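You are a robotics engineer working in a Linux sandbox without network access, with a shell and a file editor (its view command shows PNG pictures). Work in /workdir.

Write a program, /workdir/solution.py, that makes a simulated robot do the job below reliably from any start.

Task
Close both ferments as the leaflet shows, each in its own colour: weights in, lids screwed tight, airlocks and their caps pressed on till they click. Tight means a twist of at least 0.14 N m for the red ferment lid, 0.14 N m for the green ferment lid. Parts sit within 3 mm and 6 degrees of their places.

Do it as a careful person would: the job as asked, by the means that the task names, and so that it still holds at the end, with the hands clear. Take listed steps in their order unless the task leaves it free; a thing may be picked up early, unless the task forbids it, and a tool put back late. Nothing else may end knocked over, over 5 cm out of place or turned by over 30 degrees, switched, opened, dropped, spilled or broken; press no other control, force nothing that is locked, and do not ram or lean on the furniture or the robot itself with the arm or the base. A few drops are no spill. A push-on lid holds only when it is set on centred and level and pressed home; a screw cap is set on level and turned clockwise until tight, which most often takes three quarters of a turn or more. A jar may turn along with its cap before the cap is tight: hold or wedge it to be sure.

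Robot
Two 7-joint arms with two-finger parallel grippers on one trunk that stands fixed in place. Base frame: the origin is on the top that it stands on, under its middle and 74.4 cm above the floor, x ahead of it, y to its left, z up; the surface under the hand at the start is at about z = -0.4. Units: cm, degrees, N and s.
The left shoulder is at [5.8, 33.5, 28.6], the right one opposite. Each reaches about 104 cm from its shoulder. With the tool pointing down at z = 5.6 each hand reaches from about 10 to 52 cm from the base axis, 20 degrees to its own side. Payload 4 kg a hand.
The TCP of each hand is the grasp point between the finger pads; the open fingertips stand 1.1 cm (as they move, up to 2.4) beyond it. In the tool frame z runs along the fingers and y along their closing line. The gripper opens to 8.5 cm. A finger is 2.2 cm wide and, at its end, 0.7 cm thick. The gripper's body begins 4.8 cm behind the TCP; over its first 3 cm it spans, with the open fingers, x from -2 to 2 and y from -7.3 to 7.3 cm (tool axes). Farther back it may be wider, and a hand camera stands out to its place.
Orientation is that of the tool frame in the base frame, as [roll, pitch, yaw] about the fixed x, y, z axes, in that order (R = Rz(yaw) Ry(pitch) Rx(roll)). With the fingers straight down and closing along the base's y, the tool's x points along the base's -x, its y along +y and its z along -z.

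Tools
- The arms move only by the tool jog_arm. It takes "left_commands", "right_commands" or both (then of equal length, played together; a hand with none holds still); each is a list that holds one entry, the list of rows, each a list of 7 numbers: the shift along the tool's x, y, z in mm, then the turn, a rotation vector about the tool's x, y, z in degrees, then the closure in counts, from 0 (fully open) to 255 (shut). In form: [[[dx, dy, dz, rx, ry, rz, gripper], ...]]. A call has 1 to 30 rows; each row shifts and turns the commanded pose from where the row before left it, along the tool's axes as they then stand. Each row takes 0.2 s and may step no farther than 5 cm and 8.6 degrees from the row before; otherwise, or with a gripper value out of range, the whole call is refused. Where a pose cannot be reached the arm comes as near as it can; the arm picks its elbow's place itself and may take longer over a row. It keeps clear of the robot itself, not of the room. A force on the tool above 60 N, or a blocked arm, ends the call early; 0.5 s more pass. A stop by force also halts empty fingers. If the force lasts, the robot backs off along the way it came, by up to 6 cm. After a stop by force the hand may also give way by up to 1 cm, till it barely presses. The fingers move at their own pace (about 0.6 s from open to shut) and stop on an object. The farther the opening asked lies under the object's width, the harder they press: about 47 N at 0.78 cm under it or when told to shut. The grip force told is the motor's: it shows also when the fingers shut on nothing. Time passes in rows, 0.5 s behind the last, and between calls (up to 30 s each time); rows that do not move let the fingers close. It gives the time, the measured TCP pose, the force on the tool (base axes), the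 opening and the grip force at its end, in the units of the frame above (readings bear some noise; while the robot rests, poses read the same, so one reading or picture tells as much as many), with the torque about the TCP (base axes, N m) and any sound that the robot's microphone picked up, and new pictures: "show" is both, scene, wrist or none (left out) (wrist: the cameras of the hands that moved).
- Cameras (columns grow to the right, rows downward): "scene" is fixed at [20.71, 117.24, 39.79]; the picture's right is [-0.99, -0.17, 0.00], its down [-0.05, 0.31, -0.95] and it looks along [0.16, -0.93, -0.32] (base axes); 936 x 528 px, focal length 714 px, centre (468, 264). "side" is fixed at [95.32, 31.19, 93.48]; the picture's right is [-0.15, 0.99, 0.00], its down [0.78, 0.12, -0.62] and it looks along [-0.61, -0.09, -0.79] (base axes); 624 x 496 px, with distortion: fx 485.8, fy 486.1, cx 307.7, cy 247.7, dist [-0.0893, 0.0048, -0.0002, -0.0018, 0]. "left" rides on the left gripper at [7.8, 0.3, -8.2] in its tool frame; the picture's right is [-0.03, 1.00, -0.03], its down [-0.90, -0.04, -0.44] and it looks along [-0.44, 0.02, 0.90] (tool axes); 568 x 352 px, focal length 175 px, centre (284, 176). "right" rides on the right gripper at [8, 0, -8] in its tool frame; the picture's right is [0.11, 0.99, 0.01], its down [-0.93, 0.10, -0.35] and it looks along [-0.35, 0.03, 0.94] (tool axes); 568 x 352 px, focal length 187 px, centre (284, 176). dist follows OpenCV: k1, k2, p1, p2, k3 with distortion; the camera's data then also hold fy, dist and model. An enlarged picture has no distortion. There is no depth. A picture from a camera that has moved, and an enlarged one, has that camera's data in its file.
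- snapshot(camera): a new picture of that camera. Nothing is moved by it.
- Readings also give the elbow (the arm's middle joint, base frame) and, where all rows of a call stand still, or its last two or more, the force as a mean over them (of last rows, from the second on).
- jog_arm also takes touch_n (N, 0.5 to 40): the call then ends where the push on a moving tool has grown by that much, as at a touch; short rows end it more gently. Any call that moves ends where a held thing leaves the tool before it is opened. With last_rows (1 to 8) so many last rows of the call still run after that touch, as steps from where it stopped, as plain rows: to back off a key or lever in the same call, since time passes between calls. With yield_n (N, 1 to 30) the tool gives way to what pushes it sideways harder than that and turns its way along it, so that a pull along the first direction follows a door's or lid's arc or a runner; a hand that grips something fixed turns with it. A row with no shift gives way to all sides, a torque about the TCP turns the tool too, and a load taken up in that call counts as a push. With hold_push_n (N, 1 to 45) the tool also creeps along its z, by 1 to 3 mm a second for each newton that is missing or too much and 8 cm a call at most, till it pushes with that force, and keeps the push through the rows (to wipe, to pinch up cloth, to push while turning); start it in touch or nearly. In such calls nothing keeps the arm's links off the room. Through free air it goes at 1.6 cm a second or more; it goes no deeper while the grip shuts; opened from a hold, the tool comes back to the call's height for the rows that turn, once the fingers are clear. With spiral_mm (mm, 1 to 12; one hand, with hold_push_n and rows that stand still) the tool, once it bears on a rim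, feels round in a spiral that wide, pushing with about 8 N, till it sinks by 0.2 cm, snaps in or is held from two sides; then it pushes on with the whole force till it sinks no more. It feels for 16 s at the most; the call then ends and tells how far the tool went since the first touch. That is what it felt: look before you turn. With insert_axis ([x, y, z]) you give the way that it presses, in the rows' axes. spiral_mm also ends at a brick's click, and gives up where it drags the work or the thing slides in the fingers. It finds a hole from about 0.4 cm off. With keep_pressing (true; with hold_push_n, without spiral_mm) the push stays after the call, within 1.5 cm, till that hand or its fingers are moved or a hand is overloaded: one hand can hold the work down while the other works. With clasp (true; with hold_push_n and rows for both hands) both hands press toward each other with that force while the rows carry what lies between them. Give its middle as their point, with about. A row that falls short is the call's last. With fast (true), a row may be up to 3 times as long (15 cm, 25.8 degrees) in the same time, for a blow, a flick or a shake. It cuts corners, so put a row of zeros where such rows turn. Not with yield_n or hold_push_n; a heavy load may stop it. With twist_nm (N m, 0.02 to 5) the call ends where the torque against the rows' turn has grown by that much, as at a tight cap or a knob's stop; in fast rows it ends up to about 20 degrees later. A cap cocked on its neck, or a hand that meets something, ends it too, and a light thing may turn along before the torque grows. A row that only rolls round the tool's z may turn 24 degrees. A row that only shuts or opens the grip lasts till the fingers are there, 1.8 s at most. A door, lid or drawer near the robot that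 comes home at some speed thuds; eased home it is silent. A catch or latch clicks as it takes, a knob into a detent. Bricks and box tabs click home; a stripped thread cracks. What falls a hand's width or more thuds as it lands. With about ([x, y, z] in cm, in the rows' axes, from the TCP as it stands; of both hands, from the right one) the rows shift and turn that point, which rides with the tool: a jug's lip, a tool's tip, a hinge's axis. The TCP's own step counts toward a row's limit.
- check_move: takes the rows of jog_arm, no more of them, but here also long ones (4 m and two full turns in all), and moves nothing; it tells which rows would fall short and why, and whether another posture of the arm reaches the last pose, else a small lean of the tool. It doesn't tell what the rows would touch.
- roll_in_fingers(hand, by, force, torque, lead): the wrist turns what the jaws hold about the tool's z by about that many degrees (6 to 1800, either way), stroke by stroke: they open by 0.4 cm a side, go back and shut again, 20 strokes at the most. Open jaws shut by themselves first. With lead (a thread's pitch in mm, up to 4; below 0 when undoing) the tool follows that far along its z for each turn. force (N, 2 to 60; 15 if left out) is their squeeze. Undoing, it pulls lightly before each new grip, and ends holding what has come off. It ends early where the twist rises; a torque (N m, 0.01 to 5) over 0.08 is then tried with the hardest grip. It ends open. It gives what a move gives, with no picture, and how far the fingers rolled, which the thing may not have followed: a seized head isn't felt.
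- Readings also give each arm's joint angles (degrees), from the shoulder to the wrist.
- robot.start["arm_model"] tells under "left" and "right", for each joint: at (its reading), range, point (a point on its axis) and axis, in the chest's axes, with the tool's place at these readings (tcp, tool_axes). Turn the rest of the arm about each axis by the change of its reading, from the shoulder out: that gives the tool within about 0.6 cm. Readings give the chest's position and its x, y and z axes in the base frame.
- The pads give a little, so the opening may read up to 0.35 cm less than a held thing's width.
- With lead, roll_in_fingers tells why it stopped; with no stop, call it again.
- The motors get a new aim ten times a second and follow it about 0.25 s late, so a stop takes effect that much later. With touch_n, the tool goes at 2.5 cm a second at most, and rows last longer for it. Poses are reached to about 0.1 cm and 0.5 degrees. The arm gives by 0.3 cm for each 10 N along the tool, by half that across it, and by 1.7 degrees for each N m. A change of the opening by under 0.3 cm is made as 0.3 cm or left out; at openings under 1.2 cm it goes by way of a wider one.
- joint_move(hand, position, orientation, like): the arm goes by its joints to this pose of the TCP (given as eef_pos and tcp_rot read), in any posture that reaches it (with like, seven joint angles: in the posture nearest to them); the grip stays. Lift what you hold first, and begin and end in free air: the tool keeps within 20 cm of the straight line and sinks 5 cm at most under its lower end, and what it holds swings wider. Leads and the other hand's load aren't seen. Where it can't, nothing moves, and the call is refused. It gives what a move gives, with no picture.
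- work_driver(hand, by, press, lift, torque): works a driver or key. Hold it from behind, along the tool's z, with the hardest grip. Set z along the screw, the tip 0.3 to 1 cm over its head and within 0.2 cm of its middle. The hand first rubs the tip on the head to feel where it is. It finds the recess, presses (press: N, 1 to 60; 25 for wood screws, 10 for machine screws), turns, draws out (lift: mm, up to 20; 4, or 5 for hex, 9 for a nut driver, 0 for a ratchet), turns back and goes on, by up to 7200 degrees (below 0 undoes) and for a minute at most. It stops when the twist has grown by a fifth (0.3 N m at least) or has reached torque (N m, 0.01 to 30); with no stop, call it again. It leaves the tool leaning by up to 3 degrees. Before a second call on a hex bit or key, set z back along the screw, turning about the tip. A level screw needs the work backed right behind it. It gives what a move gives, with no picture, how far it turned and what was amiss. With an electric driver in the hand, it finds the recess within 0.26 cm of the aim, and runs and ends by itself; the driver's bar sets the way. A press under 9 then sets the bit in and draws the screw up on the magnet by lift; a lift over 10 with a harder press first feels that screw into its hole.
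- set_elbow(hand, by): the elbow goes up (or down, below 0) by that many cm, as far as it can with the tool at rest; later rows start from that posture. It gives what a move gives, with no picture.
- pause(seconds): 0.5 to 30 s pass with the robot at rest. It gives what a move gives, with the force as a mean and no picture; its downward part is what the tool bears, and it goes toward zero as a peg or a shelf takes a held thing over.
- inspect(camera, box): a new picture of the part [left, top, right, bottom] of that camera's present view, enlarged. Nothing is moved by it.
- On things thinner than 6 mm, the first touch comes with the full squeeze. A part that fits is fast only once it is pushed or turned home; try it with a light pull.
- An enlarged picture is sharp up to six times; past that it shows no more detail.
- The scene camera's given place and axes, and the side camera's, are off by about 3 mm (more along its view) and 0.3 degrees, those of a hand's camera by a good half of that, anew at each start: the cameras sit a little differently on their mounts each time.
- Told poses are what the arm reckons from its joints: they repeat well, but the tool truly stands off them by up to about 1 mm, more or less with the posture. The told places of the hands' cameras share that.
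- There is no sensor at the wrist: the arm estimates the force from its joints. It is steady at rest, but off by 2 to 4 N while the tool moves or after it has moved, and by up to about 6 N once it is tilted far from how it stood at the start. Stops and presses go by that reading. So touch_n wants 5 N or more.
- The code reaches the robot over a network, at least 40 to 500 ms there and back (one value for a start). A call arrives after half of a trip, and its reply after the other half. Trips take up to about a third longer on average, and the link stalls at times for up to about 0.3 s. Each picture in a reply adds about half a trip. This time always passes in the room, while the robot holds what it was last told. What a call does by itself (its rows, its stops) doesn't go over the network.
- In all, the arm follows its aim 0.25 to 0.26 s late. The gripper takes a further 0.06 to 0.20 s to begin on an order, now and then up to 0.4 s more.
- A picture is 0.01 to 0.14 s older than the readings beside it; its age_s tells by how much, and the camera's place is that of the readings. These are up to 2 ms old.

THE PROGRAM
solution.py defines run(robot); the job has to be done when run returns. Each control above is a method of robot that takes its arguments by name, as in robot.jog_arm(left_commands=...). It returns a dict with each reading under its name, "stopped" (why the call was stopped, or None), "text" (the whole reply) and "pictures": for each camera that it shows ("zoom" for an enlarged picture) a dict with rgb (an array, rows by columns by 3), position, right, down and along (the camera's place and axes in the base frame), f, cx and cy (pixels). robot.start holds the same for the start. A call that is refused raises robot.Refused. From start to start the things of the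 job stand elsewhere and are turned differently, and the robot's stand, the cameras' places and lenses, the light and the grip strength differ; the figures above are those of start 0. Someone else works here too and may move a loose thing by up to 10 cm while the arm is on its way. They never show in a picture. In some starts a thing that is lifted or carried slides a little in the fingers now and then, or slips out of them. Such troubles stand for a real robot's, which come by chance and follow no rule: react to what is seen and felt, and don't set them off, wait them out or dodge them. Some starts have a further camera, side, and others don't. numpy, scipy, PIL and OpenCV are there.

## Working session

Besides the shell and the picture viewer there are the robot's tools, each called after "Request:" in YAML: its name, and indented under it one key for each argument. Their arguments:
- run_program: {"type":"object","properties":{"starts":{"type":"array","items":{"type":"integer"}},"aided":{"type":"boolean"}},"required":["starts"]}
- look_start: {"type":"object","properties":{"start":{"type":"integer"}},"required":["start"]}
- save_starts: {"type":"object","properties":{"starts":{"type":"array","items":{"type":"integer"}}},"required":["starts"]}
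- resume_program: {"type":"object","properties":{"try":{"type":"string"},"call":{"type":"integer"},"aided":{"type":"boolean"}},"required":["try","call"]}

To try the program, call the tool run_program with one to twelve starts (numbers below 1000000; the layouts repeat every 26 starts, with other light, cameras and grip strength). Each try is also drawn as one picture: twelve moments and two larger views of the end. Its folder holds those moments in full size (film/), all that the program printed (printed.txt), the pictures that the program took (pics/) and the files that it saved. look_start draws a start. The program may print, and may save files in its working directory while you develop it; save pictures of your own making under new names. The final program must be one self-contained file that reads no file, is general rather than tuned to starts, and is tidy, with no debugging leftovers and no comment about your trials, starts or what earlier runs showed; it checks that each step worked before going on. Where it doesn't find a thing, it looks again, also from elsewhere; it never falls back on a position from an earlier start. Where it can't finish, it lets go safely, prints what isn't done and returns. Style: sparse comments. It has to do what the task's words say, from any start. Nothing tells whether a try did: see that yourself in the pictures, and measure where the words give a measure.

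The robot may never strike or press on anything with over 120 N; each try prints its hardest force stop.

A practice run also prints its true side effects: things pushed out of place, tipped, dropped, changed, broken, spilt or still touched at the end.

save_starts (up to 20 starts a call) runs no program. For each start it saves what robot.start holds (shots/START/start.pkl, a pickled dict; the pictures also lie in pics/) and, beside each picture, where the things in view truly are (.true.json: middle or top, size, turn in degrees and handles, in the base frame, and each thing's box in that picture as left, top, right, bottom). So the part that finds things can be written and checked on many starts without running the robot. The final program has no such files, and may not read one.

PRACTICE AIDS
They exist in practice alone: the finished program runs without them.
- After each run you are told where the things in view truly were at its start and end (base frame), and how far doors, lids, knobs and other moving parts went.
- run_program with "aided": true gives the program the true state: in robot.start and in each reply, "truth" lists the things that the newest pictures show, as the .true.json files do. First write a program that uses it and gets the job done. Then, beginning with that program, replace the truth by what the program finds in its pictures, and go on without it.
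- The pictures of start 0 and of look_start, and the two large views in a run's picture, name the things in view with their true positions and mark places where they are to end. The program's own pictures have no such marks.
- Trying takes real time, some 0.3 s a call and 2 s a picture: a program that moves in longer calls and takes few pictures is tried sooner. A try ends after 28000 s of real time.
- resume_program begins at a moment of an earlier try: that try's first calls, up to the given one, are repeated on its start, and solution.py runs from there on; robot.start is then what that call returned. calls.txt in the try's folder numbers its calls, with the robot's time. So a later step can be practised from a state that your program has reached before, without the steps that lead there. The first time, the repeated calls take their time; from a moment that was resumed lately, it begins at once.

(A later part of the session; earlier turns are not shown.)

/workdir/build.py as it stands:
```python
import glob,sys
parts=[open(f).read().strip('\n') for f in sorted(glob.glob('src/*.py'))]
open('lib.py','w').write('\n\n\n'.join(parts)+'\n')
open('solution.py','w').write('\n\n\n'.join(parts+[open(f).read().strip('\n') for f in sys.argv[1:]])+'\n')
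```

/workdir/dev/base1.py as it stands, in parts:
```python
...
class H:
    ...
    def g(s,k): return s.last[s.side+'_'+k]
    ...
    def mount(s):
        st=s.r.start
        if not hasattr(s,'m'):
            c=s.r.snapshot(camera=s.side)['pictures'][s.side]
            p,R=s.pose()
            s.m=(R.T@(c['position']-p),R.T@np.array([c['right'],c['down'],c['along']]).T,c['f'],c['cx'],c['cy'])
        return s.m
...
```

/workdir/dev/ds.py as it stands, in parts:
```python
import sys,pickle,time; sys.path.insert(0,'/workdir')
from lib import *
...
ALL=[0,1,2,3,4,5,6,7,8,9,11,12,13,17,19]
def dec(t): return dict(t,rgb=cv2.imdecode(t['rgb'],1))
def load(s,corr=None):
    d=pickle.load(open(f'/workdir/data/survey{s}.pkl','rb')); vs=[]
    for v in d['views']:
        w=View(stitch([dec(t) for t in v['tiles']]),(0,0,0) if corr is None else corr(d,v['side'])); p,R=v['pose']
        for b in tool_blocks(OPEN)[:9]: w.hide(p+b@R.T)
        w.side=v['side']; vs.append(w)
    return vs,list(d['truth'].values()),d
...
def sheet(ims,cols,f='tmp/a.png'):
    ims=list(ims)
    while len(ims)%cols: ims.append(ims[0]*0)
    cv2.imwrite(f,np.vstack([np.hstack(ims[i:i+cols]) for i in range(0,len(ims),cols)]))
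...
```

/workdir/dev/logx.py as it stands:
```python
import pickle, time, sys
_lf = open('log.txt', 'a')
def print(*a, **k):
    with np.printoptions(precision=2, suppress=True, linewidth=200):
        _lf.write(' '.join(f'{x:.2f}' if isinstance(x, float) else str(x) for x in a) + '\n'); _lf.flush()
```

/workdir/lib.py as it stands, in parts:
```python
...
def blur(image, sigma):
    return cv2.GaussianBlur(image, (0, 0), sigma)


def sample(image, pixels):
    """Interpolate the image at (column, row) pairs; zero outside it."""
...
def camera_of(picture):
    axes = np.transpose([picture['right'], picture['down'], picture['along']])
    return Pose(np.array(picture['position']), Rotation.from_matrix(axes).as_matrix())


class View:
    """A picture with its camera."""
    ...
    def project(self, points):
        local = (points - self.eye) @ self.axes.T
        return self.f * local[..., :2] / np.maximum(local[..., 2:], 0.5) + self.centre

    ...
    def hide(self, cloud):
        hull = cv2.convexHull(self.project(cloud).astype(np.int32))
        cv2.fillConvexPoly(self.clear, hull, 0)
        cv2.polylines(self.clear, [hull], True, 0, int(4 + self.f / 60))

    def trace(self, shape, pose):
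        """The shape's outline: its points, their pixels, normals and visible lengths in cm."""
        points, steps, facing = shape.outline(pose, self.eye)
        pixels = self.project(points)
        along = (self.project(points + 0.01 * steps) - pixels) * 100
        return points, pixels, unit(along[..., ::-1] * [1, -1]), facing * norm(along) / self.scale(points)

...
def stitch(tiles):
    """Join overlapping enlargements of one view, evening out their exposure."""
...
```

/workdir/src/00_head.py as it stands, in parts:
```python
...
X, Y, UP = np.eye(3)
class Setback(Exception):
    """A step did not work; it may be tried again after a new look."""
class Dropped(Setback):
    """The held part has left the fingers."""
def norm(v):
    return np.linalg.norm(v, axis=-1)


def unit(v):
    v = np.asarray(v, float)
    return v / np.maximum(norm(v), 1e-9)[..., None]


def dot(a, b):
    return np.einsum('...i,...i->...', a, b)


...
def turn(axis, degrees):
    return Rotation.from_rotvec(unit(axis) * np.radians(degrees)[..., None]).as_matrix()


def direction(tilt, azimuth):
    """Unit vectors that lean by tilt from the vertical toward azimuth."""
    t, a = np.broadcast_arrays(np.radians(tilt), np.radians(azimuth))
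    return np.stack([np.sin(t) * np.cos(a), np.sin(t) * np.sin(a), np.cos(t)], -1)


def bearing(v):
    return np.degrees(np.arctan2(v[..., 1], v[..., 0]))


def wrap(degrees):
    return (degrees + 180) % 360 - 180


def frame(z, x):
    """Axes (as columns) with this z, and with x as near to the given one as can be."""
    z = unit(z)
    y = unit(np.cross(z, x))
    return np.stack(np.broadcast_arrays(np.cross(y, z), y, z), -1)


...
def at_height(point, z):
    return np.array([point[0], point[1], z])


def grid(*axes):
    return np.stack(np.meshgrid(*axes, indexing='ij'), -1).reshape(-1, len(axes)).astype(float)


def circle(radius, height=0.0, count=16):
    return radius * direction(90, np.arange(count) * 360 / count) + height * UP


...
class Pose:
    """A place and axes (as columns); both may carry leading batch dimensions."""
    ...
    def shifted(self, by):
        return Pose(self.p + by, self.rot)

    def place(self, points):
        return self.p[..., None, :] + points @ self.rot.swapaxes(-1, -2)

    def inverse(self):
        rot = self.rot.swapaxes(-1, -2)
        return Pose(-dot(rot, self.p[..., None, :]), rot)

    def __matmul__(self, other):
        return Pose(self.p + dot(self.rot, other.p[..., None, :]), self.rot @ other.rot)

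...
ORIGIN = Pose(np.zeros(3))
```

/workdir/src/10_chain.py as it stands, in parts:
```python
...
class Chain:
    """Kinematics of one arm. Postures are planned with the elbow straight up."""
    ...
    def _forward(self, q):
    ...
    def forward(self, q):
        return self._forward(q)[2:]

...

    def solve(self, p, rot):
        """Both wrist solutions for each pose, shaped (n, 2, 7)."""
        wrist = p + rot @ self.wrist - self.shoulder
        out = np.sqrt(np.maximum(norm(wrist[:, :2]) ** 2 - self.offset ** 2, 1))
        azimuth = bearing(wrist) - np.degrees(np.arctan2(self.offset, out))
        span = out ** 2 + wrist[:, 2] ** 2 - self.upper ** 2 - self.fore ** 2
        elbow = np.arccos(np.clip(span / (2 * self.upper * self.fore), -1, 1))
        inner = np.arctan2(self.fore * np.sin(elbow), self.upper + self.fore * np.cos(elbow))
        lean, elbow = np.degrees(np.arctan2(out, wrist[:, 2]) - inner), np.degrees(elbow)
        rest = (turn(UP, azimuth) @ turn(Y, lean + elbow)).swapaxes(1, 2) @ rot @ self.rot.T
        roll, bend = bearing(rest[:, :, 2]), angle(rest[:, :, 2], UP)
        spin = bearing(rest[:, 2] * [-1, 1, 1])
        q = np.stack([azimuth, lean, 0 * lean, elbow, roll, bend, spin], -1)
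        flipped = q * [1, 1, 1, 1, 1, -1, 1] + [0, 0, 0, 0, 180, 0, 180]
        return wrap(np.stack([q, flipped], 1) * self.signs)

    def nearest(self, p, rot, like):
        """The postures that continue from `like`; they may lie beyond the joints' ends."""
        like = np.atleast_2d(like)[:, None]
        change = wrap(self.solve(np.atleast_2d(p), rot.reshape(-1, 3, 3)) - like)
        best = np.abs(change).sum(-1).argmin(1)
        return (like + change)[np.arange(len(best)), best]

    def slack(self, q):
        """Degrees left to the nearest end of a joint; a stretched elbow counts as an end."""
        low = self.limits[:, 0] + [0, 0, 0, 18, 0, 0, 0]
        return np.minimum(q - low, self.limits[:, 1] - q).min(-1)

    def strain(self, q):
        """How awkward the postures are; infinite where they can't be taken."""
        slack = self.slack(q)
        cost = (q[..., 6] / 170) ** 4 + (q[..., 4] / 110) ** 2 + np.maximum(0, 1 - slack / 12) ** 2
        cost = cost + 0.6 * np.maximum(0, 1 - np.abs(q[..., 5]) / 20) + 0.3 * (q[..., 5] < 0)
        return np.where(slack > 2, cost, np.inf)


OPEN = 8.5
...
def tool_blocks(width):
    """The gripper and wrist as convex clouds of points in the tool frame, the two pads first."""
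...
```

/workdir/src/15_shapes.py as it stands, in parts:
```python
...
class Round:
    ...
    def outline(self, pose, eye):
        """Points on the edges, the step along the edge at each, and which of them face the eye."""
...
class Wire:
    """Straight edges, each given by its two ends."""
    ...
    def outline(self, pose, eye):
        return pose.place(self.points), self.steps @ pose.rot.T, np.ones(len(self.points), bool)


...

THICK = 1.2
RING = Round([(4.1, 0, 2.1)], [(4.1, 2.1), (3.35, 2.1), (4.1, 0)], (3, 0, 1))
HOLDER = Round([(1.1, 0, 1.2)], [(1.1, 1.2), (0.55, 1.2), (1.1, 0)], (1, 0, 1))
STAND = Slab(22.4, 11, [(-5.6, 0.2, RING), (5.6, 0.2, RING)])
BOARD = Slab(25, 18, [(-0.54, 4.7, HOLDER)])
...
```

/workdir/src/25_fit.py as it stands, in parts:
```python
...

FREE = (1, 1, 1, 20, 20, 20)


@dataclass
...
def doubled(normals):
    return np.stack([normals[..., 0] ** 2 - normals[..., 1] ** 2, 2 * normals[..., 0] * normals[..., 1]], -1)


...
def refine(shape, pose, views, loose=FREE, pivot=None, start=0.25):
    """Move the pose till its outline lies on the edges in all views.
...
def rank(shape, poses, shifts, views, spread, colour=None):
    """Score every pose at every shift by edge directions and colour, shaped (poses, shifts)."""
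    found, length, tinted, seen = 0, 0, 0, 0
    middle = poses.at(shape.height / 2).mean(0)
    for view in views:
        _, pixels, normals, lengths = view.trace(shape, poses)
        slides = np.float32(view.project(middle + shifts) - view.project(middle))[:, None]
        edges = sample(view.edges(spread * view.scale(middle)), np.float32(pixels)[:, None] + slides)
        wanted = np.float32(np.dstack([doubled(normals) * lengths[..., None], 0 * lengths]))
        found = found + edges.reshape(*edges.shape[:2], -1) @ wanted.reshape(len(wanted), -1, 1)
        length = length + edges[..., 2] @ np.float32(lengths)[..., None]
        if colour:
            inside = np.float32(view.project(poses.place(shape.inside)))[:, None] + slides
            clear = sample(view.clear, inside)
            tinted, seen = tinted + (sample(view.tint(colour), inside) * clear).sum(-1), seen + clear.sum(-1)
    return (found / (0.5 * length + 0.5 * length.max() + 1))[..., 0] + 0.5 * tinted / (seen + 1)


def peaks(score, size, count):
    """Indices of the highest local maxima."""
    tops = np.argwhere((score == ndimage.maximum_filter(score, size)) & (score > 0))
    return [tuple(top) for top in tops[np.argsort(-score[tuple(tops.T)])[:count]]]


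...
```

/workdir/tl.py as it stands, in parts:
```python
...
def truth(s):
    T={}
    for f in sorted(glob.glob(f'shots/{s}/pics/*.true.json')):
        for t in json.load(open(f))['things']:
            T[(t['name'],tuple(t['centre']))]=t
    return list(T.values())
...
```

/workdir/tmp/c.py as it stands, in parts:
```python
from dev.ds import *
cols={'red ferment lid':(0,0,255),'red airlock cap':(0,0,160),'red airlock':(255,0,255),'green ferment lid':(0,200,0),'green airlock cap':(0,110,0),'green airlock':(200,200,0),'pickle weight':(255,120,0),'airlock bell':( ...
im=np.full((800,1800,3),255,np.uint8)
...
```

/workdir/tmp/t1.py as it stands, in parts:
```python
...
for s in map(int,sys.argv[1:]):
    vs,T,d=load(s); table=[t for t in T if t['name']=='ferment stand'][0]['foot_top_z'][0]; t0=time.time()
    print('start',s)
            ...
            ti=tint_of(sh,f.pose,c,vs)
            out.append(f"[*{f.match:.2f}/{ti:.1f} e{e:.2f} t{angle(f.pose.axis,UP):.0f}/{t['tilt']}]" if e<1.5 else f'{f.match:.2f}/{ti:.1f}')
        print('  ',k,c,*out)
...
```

View /workdir/tmp/a.png

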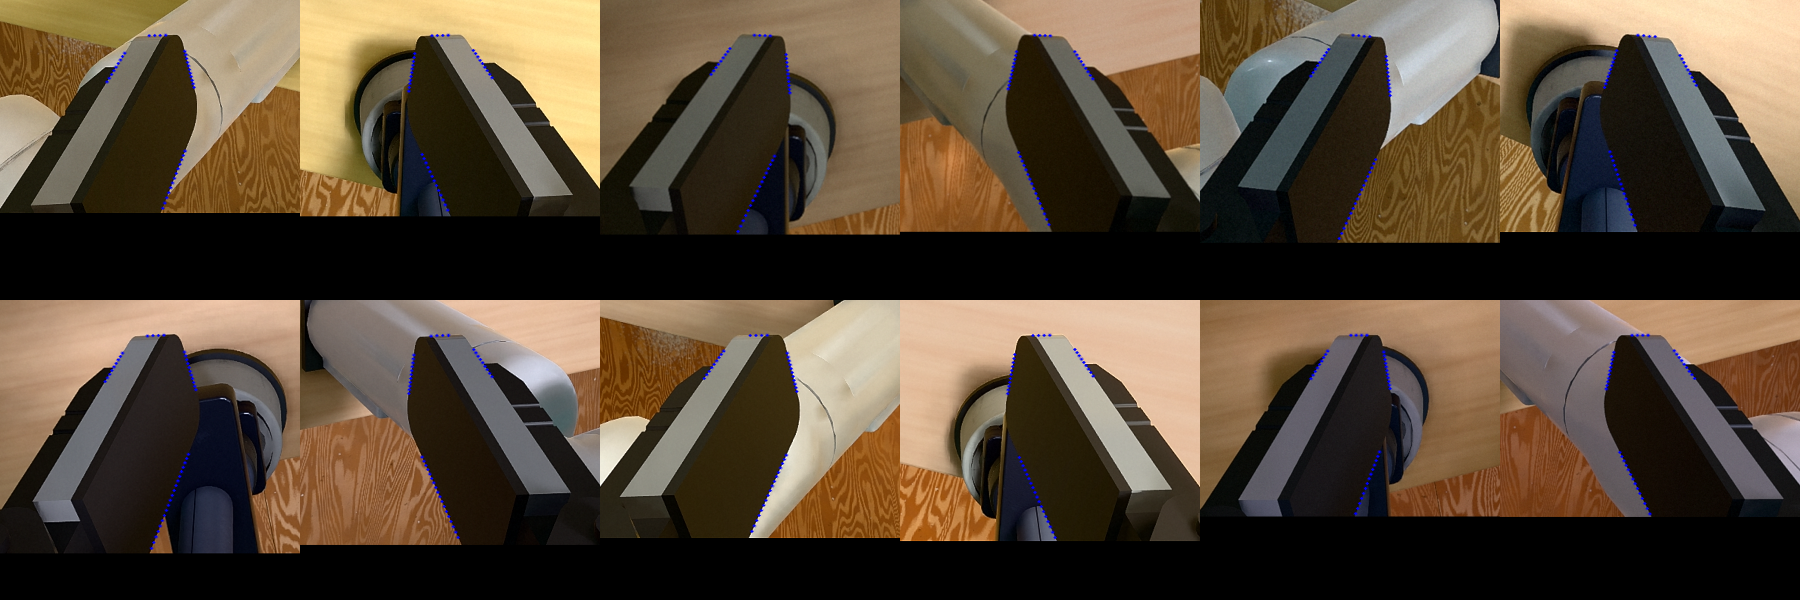

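```bash
cd /workdir && python3 - <<'E'
s=open('src/15_shapes.py').read()
s=s.replace('''THICK = 1.2
''','''PADS = Wire([np.multiply(line, [1, side, 1]) for side in (1, -1) for line in (
    [(-1.108, 4.307, -2.0), (-1.108, 4.307, 0.3)], [(-0.5, 4.307, 1.224), (0.5, 4.307, 1.224)],
    [(0.97, 4.45, 1.075), (0.97, 4.85, 1.075)], [(1.1, 4.979, -0.2), (1.1, 4.979, 0.5)])], 0.1)
THICK = 1.2
''').replace("self.steps @ pose.rot.T,","self.steps @ pose.rot.swapaxes(-1, -2),")
open('src/15_shapes.py','w').write(s)
s=open('src/25_fit.py').read()
s=s.replace('''    middle = poses.at(shape.height / 2).mean(0)
    for view in views:
        _, pixels, normals, lengths = view.trace(shape, poses)
''','''    for view in views:
        points, pixels, normals, lengths = view.trace(shape, poses)
        middle = points.mean((0, 1))
''')
s+='''

def camera_correction(tool, views):
    """How a hand camera sits off its told place, judged by where it sees the open pads."""
    camera, steps = views[0].camera, np.linspace(-0.56, 0.56, 17)
    shifts = grid(steps, steps, steps) @ camera.rot.T
    best = shifts[rank(PADS, tool.shifted(shifts), np.zeros((1, 3)), views, 0.03).argmax()]
    fit = refine(PADS, tool.shifted(best), views, (0.5, 0.5, 0.5, 0.01, 0.01, 0.3), camera, 0.05)
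    return camera.inverse() @ tool @ fit.pose.inverse() @ camera, fit.match


def find_slabs(slab, views, area, heights, count):
    """Fits of a slab that lies flat within the area at one of these heights, the best first."""
    cell, half = 0.4, 40
    points, steps, _ = slab.outline(ORIGIN, np.array([1, 1, 1e3]))
    levels, yaws = np.unique(points[:, 2].round(1)), np.arange(0, 360, 4)
    xs, ys = np.arange(*area[0], cell), np.arange(*area[1], cell)
    score = np.zeros((len(heights), len(yaws), len(xs), len(ys)), np.float32)
    for (i, height), level in itertools.product(enumerate(heights), levels):
        cells = grid(xs, ys, [height + level]).reshape(len(xs), len(ys), 3)
        total, seen = 0, 0.7
        for view in views:
            pixels = view.project(cells)
            edges = sample(view.edges(0.2 * view.f / (view.eye[2] - height)), pixels)
            ways = unit(view.project(cells + 0.1 * direction(90, [0, 45])[:, None, None]) - pixels)
            total, seen = total - dot(edges[..., :2], doubled(ways)), seen + edges[..., 2]
        chosen = points[:, 2].round(1) == level
        for j, rot in enumerate(turn(UP, yaws)):
            kernel = np.zeros((2 * half + 1, 2 * half + 1, 2), np.float32)
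            at = np.rint(points[chosen] @ rot.T / cell).astype(int) + half
            np.add.at(kernel, (at[:, 0], at[:, 1]), doubled(unit(steps[chosen] @ rot.T)))
            score[i, j] += sum(cv2.filter2D(np.float32(total[k] / seen), -1, kernel[..., k]) for k in (0, 1))
    fits = []
    for i, j, x, y in peaks(score, (5, 5, 5, 5), count):
        pose = Pose(np.array([xs[x], ys[y], heights[i]]), turn(UP, yaws[j]))
        fits.append(refine(slab, pose, views, LEVEL, start=0.4))
    return sorted(fits, key=lambda fit: -fit.match)
'''
s=s.replace("FREE = (1, 1, 1, 20, 20, 20)\n","FREE = (1, 1, 1, 20, 20, 20)\nLEVEL = (1, 1, 1, 0.01, 0.01, 5)\n")
open('src/25_fit.py','w').write(s)
s=open('dev/ds.py').read()
s=s.replace("def load(s,corr=None):","def load(s):").replace("; vs=[]\n","; vs=[]\n    C={p['side']:camera_correction(Pose(*p['pose']),[View(dec(t)) for t in p['tiles']]) for p in d['pads']}; d['C']=C\n").replace("(0,0,0) if corr is None else corr(d,v['side'])","C[v['side']][0]")
open('dev/ds.py','w').write(s)
E
cat > tmp/t3.py <<'E'
from dev.ds import *
for s in ALL:
    vs,T,d=load(s); t0=time.time()
    def rep(fs,names):
        o=[]
        for f in fs:
            t=min([t for t in T if t['name'] in names],key=lambda t:norm(f.pose.p[:2]-t['centre'][:2])); e=f.pose.p-at_height(t['centre'],t['foot_top_z'][0]); ey=wrap(bearing(f.pose.rot[:,0])-t['yaw'])
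            o.append(f'{f.match:.2f}'+(f'{e}{ey:.0f}' if norm(e)<1 and abs(ey)<5 else 'f' if norm(e)<1 else ''))
        return o
    fs=find_slabs(STAND,vs,((5,62),(-70,72)),(-1.2,-.4,.4),4); bs=find_slabs(BOARD,vs,((0,62),(-70,72)),[fs[0].pose.p[2]],6)
    print(s,*[f'{c[1]:.2f}' for c in d['C'].values()],'|',*rep(fs,['ferment stand']),'|',*rep(bs,['chilli board','gherkin board']),f'{time.time()-t0:.1f}s')
E
./py tmp/t3.py
```

```text
0 0.89 0.87 | 0.70[0.14 0.01 0.01]-0 0.51f 0.34 0.34 | 0.77[-0.11  0.01  0.16]0 0.65f 0.61 0.36 0.23 0.21 12.9s
1 0.86 0.88 | 0.67[ 0.13  0.05 -0.19]-0 0.62f 0.41 0.40 | 0.67[ 0.31  0.01 -0.33]-0 0.67[-0.04 -0.07 -0.26]0 0.57f 0.46f 0.24 0.22 12.5s
2 0.90 0.89 | 0.69[ 0.18 -0.1  -0.24]-0 0.56f 0.32 0.25 | 0.77[-0.02 -0.04  0.23]1 0.69f 0.66[ 0.06 -0.18  0.  ]0 0.27 0.26 0.19 12.3s
3 0.89 0.90 | 0.66[ 0.17 -0.13 -0.07]-0 0.50f 0.34 0.26 | 0.76[-0.02 -0.23 -0.  ]-0 0.67[-0.02 -0.   -0.12]0 0.64f 0.27 0.22 0.20 12.3s
4 0.90 0.88 | 0.70[ 0.11  0.   -0.15]0 0.58f 0.31 0.30 | 0.66[-0.07 -0.16  0.02]-0 0.65[ 0.05 -0.05 -0.05]-0 0.56f 0.54f 0.37 0.32 12.4s
5 0.91 0.89 | 0.71[ 0.29 -0.06 -0.05]0 0.47f 0.36 0.30 | 0.74[ 0.18  0.   -0.3 ]-0 0.72[ 0.15  0.03 -0.13]0 0.65f 0.63f 0.34 0.24 12.3s
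6 0.90 0.90 | 0.67[ 0.18  0.04 -0.21]-0 0.51f 0.35 0.34 | 0.76[0.22 0.02 0.01]0 0.67[ 0.22 -0.18  0.1 ]0 0.65f 0.34 0.23 0.22 12.5s
7 0.89 0.88 | 0.71[ 0.22 -0.09 -0.07]-0 0.53f 0.36 0.35 | 0.77[-0.03 -0.13  0.06]-0 0.70[ 0.19 -0.08  0.15]-0 0.61f 0.56f 0.28 0.24 12.0s
8 0.89 0.88 | 0.71[ 0.12  0.   -0.1 ]0 0.65f 0.33 0.26 | 0.68[-0.15 -0.    0.23]0 0.62[-0.14 -0.1  -0.11]0 0.60f 0.46 0.23 0.19 12.2s
9 0.88 0.88 | 0.66[ 0.07 -0.07 -0.18]0 0.59f 0.34 0.33 | 0.74[-0.06 -0.09 -0.32]-1 0.71[ 0.04 -0.03 -0.37]0 0.61f 0.58f 0.55 0.34 12.1s
11 0.90 0.90 | 0.73[ 0.09  0.06 -0.07]-0 0.58f 0.26 0.26 | 0.77[ 0.06 -0.14 -0.15]0 0.76 0.67f 0.64 0.27 0.22 12.2s
12 0.89 0.89 | 0.73[ 0.07  0.08 -0.23]-0 0.49f 0.45 0.38 | 0.73[-0.12 -0.   -0.31]0 0.69[-0.29 -0.08 -0.32]0 0.66f 0.58f 0.34 0.24 12.3s
13 0.89 0.90 | 0.73[ 0.38  0.01 -0.04]-0 0.56f 0.34 0.34 | 0.73[ 0.24 -0.02 -0.23]0 0.65[ 0.17 -0.04 -0.11]0 0.63f 0.43 0.40 0.39 12.1s
17 0.90 0.90 | 0.69[ 0.05  0.05 -0.  ]0 0.63f 0.35 0.34 | 0.75[-0.04  0.06 -0.14]-0 0.74[ 0.04  0.04 -0.05]0 0.67f 0.63f 0.50 0.22 12.0s
19 0.88 0.87 | 0.67[ 0.    0.24 -0.15]0 0.54f 0.38 0.29 | 0.73[-0.12  0.17 -0.04]-1 0.67[ 0.23  0.24 -0.34]-1 0.64f 0.63f 0.51 0.50 11.9s
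```

```bash
cd /workdir && python3 - <<'E'
s=open('src/25_fit.py').read()
s=s.replace("np.arange(0, 360, 4)","np.arange(0, 180, 5)").replace("view.edges(0.2 * view.f","view.edges(0.25 * view.f")
s=s.replace('''        pose = Pose(np.array([xs[x], ys[y], heights[i]]), turn(UP, yaws[j]))
        fits.append(refine(slab, pose, views, LEVEL, start=0.4))
''','''        poses = [Pose(np.array([xs[x], ys[y], heights[i]]), turn(UP, yaws[j] + more)) for more in (0, 180)]
        fits.append(max((refine(slab, pose, views, LEVEL, start=0.4) for pose in poses), key=lambda fit: fit.match))
''')
open('src/25_fit.py','w').write(s)
s=open('dev/ds.py').read()
s=s.replace("    C={p['side']:camera_correction(Pose(*p['pose']),[View(dec(t)) for t in p['tiles']]) for p in d['pads']}; d['C']=C\n",
"""    fn=f'/workdir/data/corr{s}.pkl'
    if not os.path.exists(fn): pickle.dump({p['side']:camera_correction(Pose(*p['pose']),[View(dec(t)) for t in p['tiles']]) for p in d['pads']},open(fn,'wb'))
    C=d['C']=pickle.load(open(fn,'rb'))
""").replace("import sys,","import os,sys,")
open('dev/ds.py','w').write(s)
E
cat > tmp/t4.py <<'E'
from dev.ds import *
def sweep(views,area,table):
    cell=.35; xs,ys=np.arange(*area[0],cell),np.arange(*area[1],cell); hs=np.r_[0,np.arange(.6,28,.6)]
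    ims=[np.dstack([np.log(blur(v.rgb,1.5)+20),v.clear]).astype(np.float32) for v in views]
    S=[]
    for h in hs:
        cells=np.float32(grid(xs,ys,[table+h]).reshape(len(xs),len(ys),3)); tot=0; n=0; sq=0
        for v,im in zip(views,ims):
            a=sample(im,v.project(cells)); b=blur(a,1.5); ok=b[...,3]>.999; dd=(a-b)[...,:3]
            dd=dd/np.sqrt(blur(dot(dd,dd),2)+.03**2)[...,None]*ok[...,None]
            tot=tot+dd; n=n+np.float32(ok); sq=sq+dot(dd,dd)
        S.append(blur(dot(tot,tot)-sq,2)/(n*(n-1)+.6))
    return np.stack(S,-1),xs,ys,hs
ims=[]
for s in map(int,sys.argv[1:]):
    vs,T,d=load(s); t0=time.time(); table=[t for t in T if t['name']=='ferment stand'][0]['foot_top_z'][0]
    S,xs,ys,hs=sweep(vs,((5,72),(-80,76)),table); print(time.time()-t0)
    h=hs[S.argmax(-1)]; im=cv2.applyColorMap(np.uint8(h*9),cv2.COLORMAP_TURBO); im[S.max(-1)<.45]=255; ims.append(cv2.resize(im[::-1,::-1],None,fx=2,fy=2,interpolation=0))
sheet(ims,2)
E
./py tmp/t4.py 3 7 11 19 17 4
```

```text
1.8041279315948486
1.668607234954834
1.585108995437622
1.77260422706604
1.7707493305206299
1.7198479175567627
```

View /workdir/tmp/a.png

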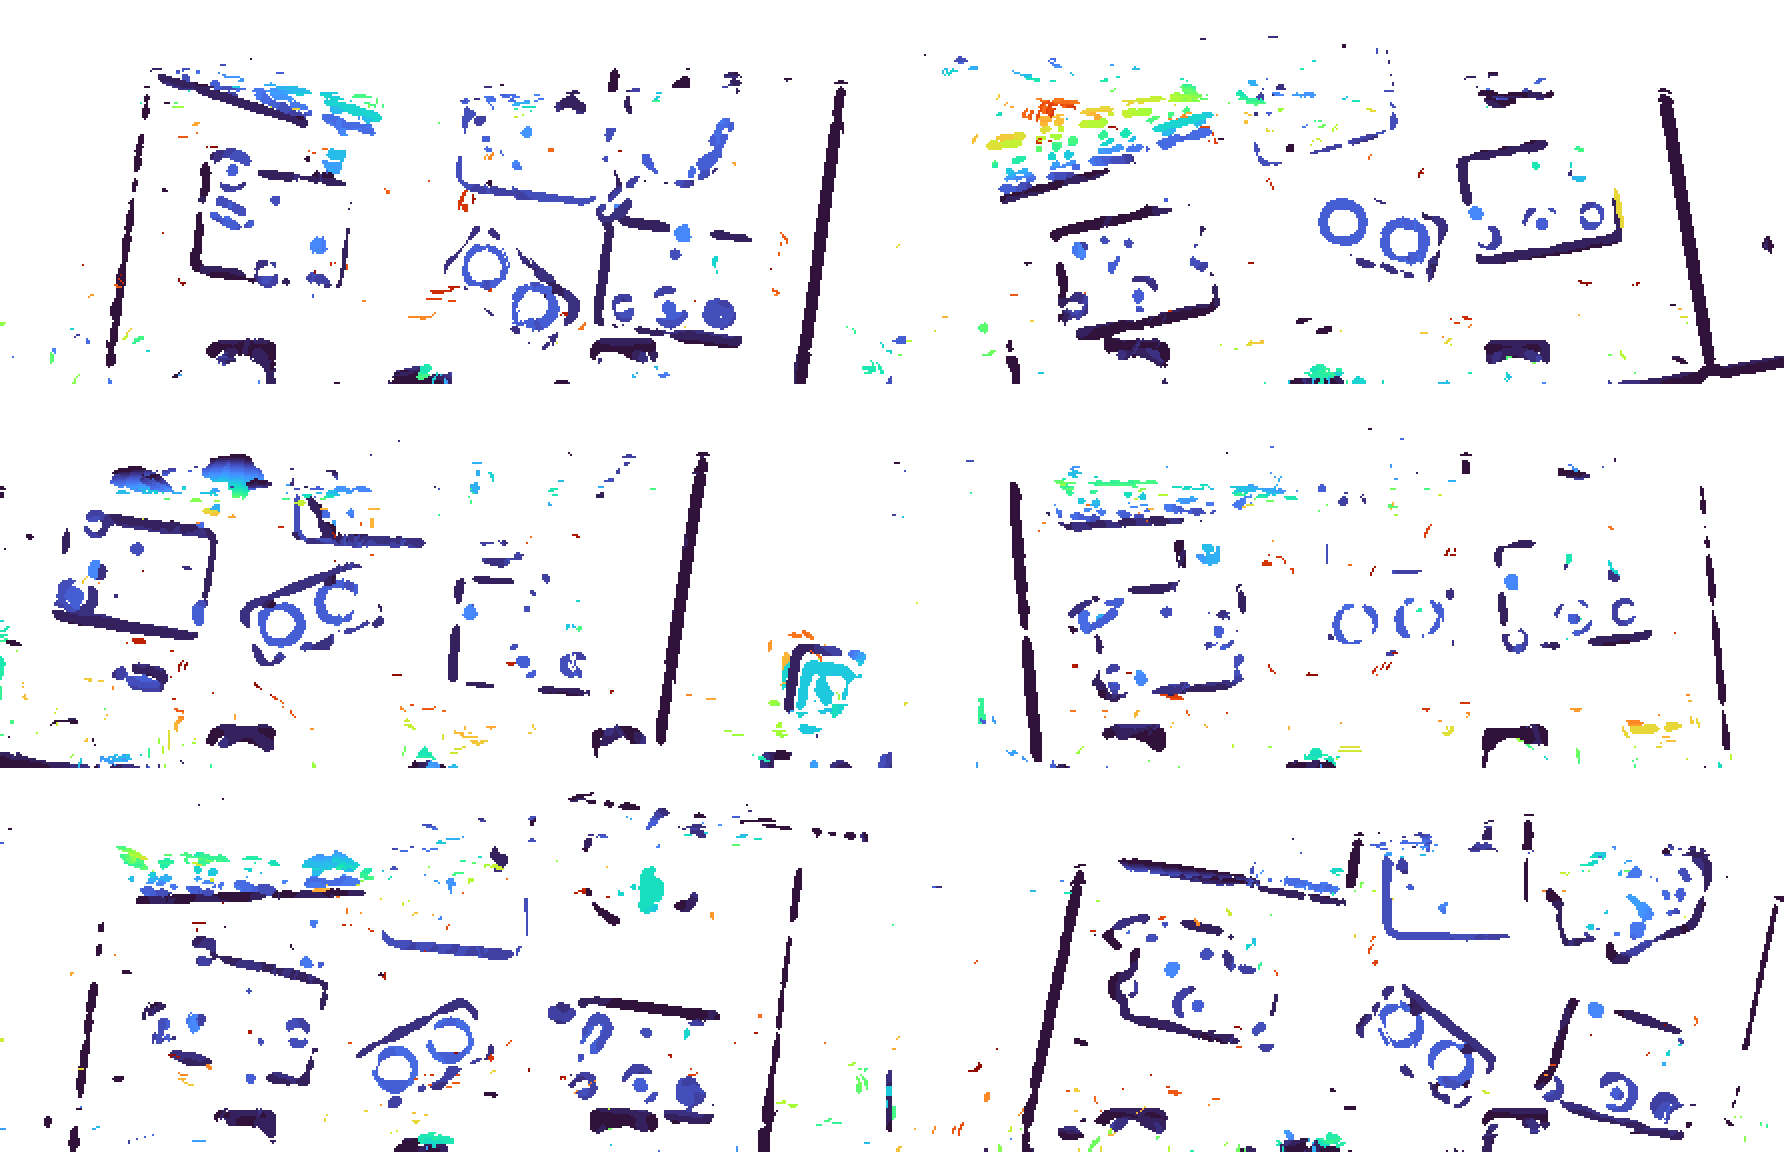

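```bash
cd /workdir && cat > src/40_hand.py <<'E'
# ---------------------------------------------------------------- one arm

class Hand:
    """One arm with its gripper and camera. `held` is the pose of its `part` in the tool frame."""

    def __init__(self, robot, readings, side):
        self.robot, self.readings, self.side = robot, readings, side
        self.chain = Chain(readings['arm_model'][side], readings['chest position'], readings['chest axes'])
        self.mirror = np.array([1, np.sign(self.chain.shoulder[1]), 1])
        picture = readings['pictures'][side]
        self.mount = self.pose.inverse() @ camera_of(picture)
        self.f, self.centre = picture['f'], np.array([picture['cx'], picture['cy']])
        self.correction, self.opening = ORIGIN, OPEN
        self.part = self.held = None

    def read(self, name):
        return np.array(self.readings[f'{self.side}_{name}'])

    @property
    def pose(self):
        return Pose(self.read('eef_pos'), Rotation.from_euler('xyz', self.read('tcp_rot'), degrees=True).as_matrix())

    @property
    def width(self):
        return float(self.read('gripper_width'))

    @property
    def posture(self):
        return self.chain.nearest(self.pose, self.read('joint angles'))[0]

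    def jog(self, steps, **options):
        """Play rows of shifts and turns; return why they stopped early, if they did."""
        closure = round(255 * (1 - np.clip(self.opening / OPEN, 0, 1)))
        rows = [[*map(float, step), closure] for step in steps]
        for first in range(0, len(rows), 30):
            reply = self.robot.jog_arm(**{f'{self.side}_commands': [rows[first:first + 30]]}, **options)
            self.readings.update(reply)
            if self.part and ('left the tool' in reply['text'] or self.width < self.opening + 0.12):
                raise Dropped(f'the {self.part} slipped out')
            if reply['stopped']:
                return reply['stopped']
        return None

    def follow(self, path, **options):
        steps = path[:-1].inverse() @ path[1:]
        return self.jog(np.c_[10 * steps.p, Rotation.from_matrix(steps.rot).as_rotvec(degrees=True)], **options)

    def line(self, goal, speed=15.0, **options):
        start = self.pose
        spin = Rotation.from_matrix(start.rot.T @ goal.rot).as_rotvec(degrees=True)
        shares = np.linspace(0, 1, 2 + int(max(norm(goal.p - start.p) / speed / 0.2, norm(spin) / 8)))[:, None]
        turns = Rotation.from_rotvec(shares * spin, degrees=True).as_matrix()
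        return self.follow(Pose(start.p + shares * (goal.p - start.p), start.rot @ turns), **options)

    def trim(self, goal):
        """Take up what is left of a move."""
        for _ in range(2):
            if not self.pose.near(goal, 0.04, 0.3):
                self.line(goal, 6)
        if not self.pose.near(goal, 0.3, 2):
            raise Setback(f'the {self.side} hand is kept from its place')

    def grip(self, opening):
        self.opening = min(opening, OPEN)
        self.jog(np.zeros((1, 6)))

    def release(self, opening):
        if self.part:
            self.part.pose = self.pose @ self.held
        self.part = self.held = None
        self.grip(opening)

    def enlarge(self, middle, zoom):
        half = self.centre / zoom
        middle = np.clip(middle, half, 2 * self.centre - half)
        box = [int(round(value)) for value in (*(middle - half), *(middle + half))]
        return self.robot.inspect(camera=self.side, box=box)['pictures']['zoom']

    def picture_of(self, cloud):
        local = (self.pose @ self.mount).inverse().place(cloud)
        pixels = self.f * local[:, :2] / np.maximum(local[:, 2:], 1) + self.centre
        low, high = pixels.min(0), pixels.max(0)
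        return self.enlarge((low + high) / 2, np.clip((2 * self.centre / (high - low)).min(), 1.2, 5.5))

    def view(self, picture):
        """The picture with the gripper itself masked out."""
        view = View(picture, self.correction)
        for block in tool_blocks(self.width)[:10]:
            if block[:, 2].max() > -9:
                view.hide(self.pose.place(block))
        return view

    def look(self, shape, pose, margin=1.2):
        cloud = (pose.place(shape.cloud)[:, None] + circle(margin, 0, 6)).reshape(-1, 3)
        view = self.view(self.picture_of(cloud))
        if self.part and shape is not self.part.shape:
            for r, low, high in self.part.shape.body:
                view.hide((self.pose @ self.held).place(np.vstack([circle(r, low), circle(r, high)])))
        return view

    def panorama(self):
        middles = self.centre * grid([0.685, 1.315], [0.333, 0.953])
        return self.view(stitch([self.enlarge(middle, 3) for middle in middles]))

    def calibrate(self):
        self.grip(OPEN)
        pads = [self.pose.place(grid([-2, 2], side * np.array([3.5, 5.8]), [-2, 2])) for side in (1, -1)]
        correction, match = camera_correction(self.pose, [View(self.picture_of(pad)) for pad in pads])
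        if match > 0.7:
            self.correction = correction
E
python3 - <<'E'
s=open('/workdir/src/00_head.py').read()
s=s.replace('''    def __matmul__''','''    def near(self, other, distance, degrees):
        spin = Rotation.from_matrix(self.rot.T @ other.rot).magnitude()
        return norm(self.p - other.p) < distance and np.degrees(spin) < degrees

    def __matmul__''')
open('/workdir/src/00_head.py','w').write(s)
s=open('/workdir/src/10_chain.py').read()
s=s.replace("return self._forward(q)[2:]","return Pose(*self._forward(q)[2:])")
s=s.replace("def solve(self, p, rot):","def solve(self, poses):").replace("        wrist = p + rot @","        p, rot = poses.p.reshape(-1, 3), poses.rot.reshape(-1, 3, 3)\n        wrist = p + rot @")
s=s.replace("def nearest(self, p, rot, like):","def nearest(self, poses, like):").replace("self.solve(np.atleast_2d(p), rot.reshape(-1, 3, 3))","self.solve(poses)")
s=s.replace('''    def slack(''','''    def easiest(self, poses):
        both = self.solve(poses)
        return both[np.arange(len(both)), self.strain(both).argmin(1)]

    def slack(''')
open('/workdir/src/10_chain.py','w').write(s)
s=open('/workdir/src/40_hand.py').read()
s=s.replace('''        half = self.centre / zoom
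        middle = np.clip(middle, half, 2 * self.centre - half)
        box = [int(round(value)) for value in (*(middle - half), *(middle + half))]
''','''        size = np.rint(2 * self.centre / zoom)
        corner = np.clip(np.rint(middle - size / 2), 0, 2 * self.centre - size)
        box = [int(value) for value in (*corner, *(corner + size))]
''').replace('''        for block in tool_blocks(self.width)[:10]:
            if block[:, 2].max() > -9:
                view.hide(self.pose.place(block))
''','''        for block in tool_blocks(self.width)[:9]:
            view.hide(self.pose.place(block))
''')
open('/workdir/src/40_hand.py','w').write(s)
E
cat > dev/rec.py <<'E'
class Rec:
    def __init__(s, robot):
        s._r = robot; s.start = robot.start; s.Refused = robot.Refused; s._f = open('rec.pkl', 'wb'); s.n = 0; s.truth = {}; s._put('start', {}, robot.start)
    def _put(s, name, kw, r):
        for t in r.get('truth', []): s.truth[t['name']] = [u for u in r['truth'] if u['name'] == t['name']]
        r = dict(r); r['pictures'] = {k: dict(c, rgb=cv2.imencode('.png', c['rgb'])[1]) for k, c in r.get('pictures', {}).items()}
        pickle.dump((name, kw, r), s._f); s._f.flush()
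    def __getattr__(s, name):
        def call(**kw):
            s.n += 1
            try: r = getattr(s._r, name)(**kw)
            except s.Refused as e:
                s._put(name, kw, {'refused': str(e)}); print('REFUSED', name, e); raise
            s._put(name, kw, r); return r
        return call
E
cat > dev/survey1.py <<'E'
def run(robot):
    robot=Rec(robot); rd=dict(robot.start); hs=[Hand(robot,rd,s) for s in('left','right')]; out=[]
    def travel(h,goal):
        for n in range(2,90):
            P=h.chain.forward(np.linspace(h.posture,h.chain.easiest(goal)[0],n+1)); st=P[:-1].inverse()@P[1:]
            if np.degrees(Rotation.from_matrix(st.rot).magnitude()).max()<8 and norm(st.p).max()<4.5: break
        h.follow(P)
    def park(h): travel(h,Pose(np.array([16,62,40.])*h.mirror,h.chain.forward(np.array([[-72,0,0,100,0,80,0.]])).rot[0]))
    for h in hs: h.line(Pose(at_height(h.pose.p,37),h.pose.rot))
    park(hs[1])
    for h in hs:
        for i,(cam,tg) in enumerate([((32,53,49),(34,41,0)),((46,28,49),(35,31,0)),((28,7,49),(32,19,0))]):
            cam=cam*h.mirror; R=frame(tg*h.mirror-cam,X)@turn(Y,10); g=Pose(cam-R@h.mount.p,R); tri=[]
            for k,sh in enumerate([(-7,0,0),(0,7,0),(0,0,0)]):
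                (h.line if k else lambda x:travel(h,x))(g.shifted(sh*h.mirror))
                if i==0 and k==0: h.calibrate(); print(h.correction.p)
                v=h.view(robot.snapshot(camera=h.side)['pictures'][h.side]); tri.append((robot.n,v.clear))
            v=h.panorama(); out.append(dict(tri=tri,pan=(robot.n,v.clear),corr=(h.correction.p,h.correction.rot)))
        park(h)
    pickle.dump(out,open('idx.pkl','wb'))
    for h in hs:
        for goal in (Pose(np.array([35,20,30.])*h.mirror,frame(-UP,Y)),Pose(np.array([38,3,30.])*h.mirror,frame(-Y*h.mirror,UP)),Pose(np.array([16,62,40.])*h.mirror,frame(-UP,X))):
            q=h.chain.easiest(goal)[0]; t=rd['clock']
            try: rd.update(robot.joint_move(hand=h.side,position=goal.p.tolist(),orientation=Rotation.from_matrix(goal.rot).as_euler('xyz',degrees=True).tolist(),like=q.tolist()))
            except robot.Refused: pass
            print('jm',rd['clock']-t,q,h.read('joint angles'),h.pose.p)
    print(hs[0].chain.limits.T,hs[0].chain.wrist,hs[0].chain.upper,hs[0].chain.fore)
E
python3 build.py dev/logx.py dev/rec.py dev/survey1.py
```

```text
(no output)
```

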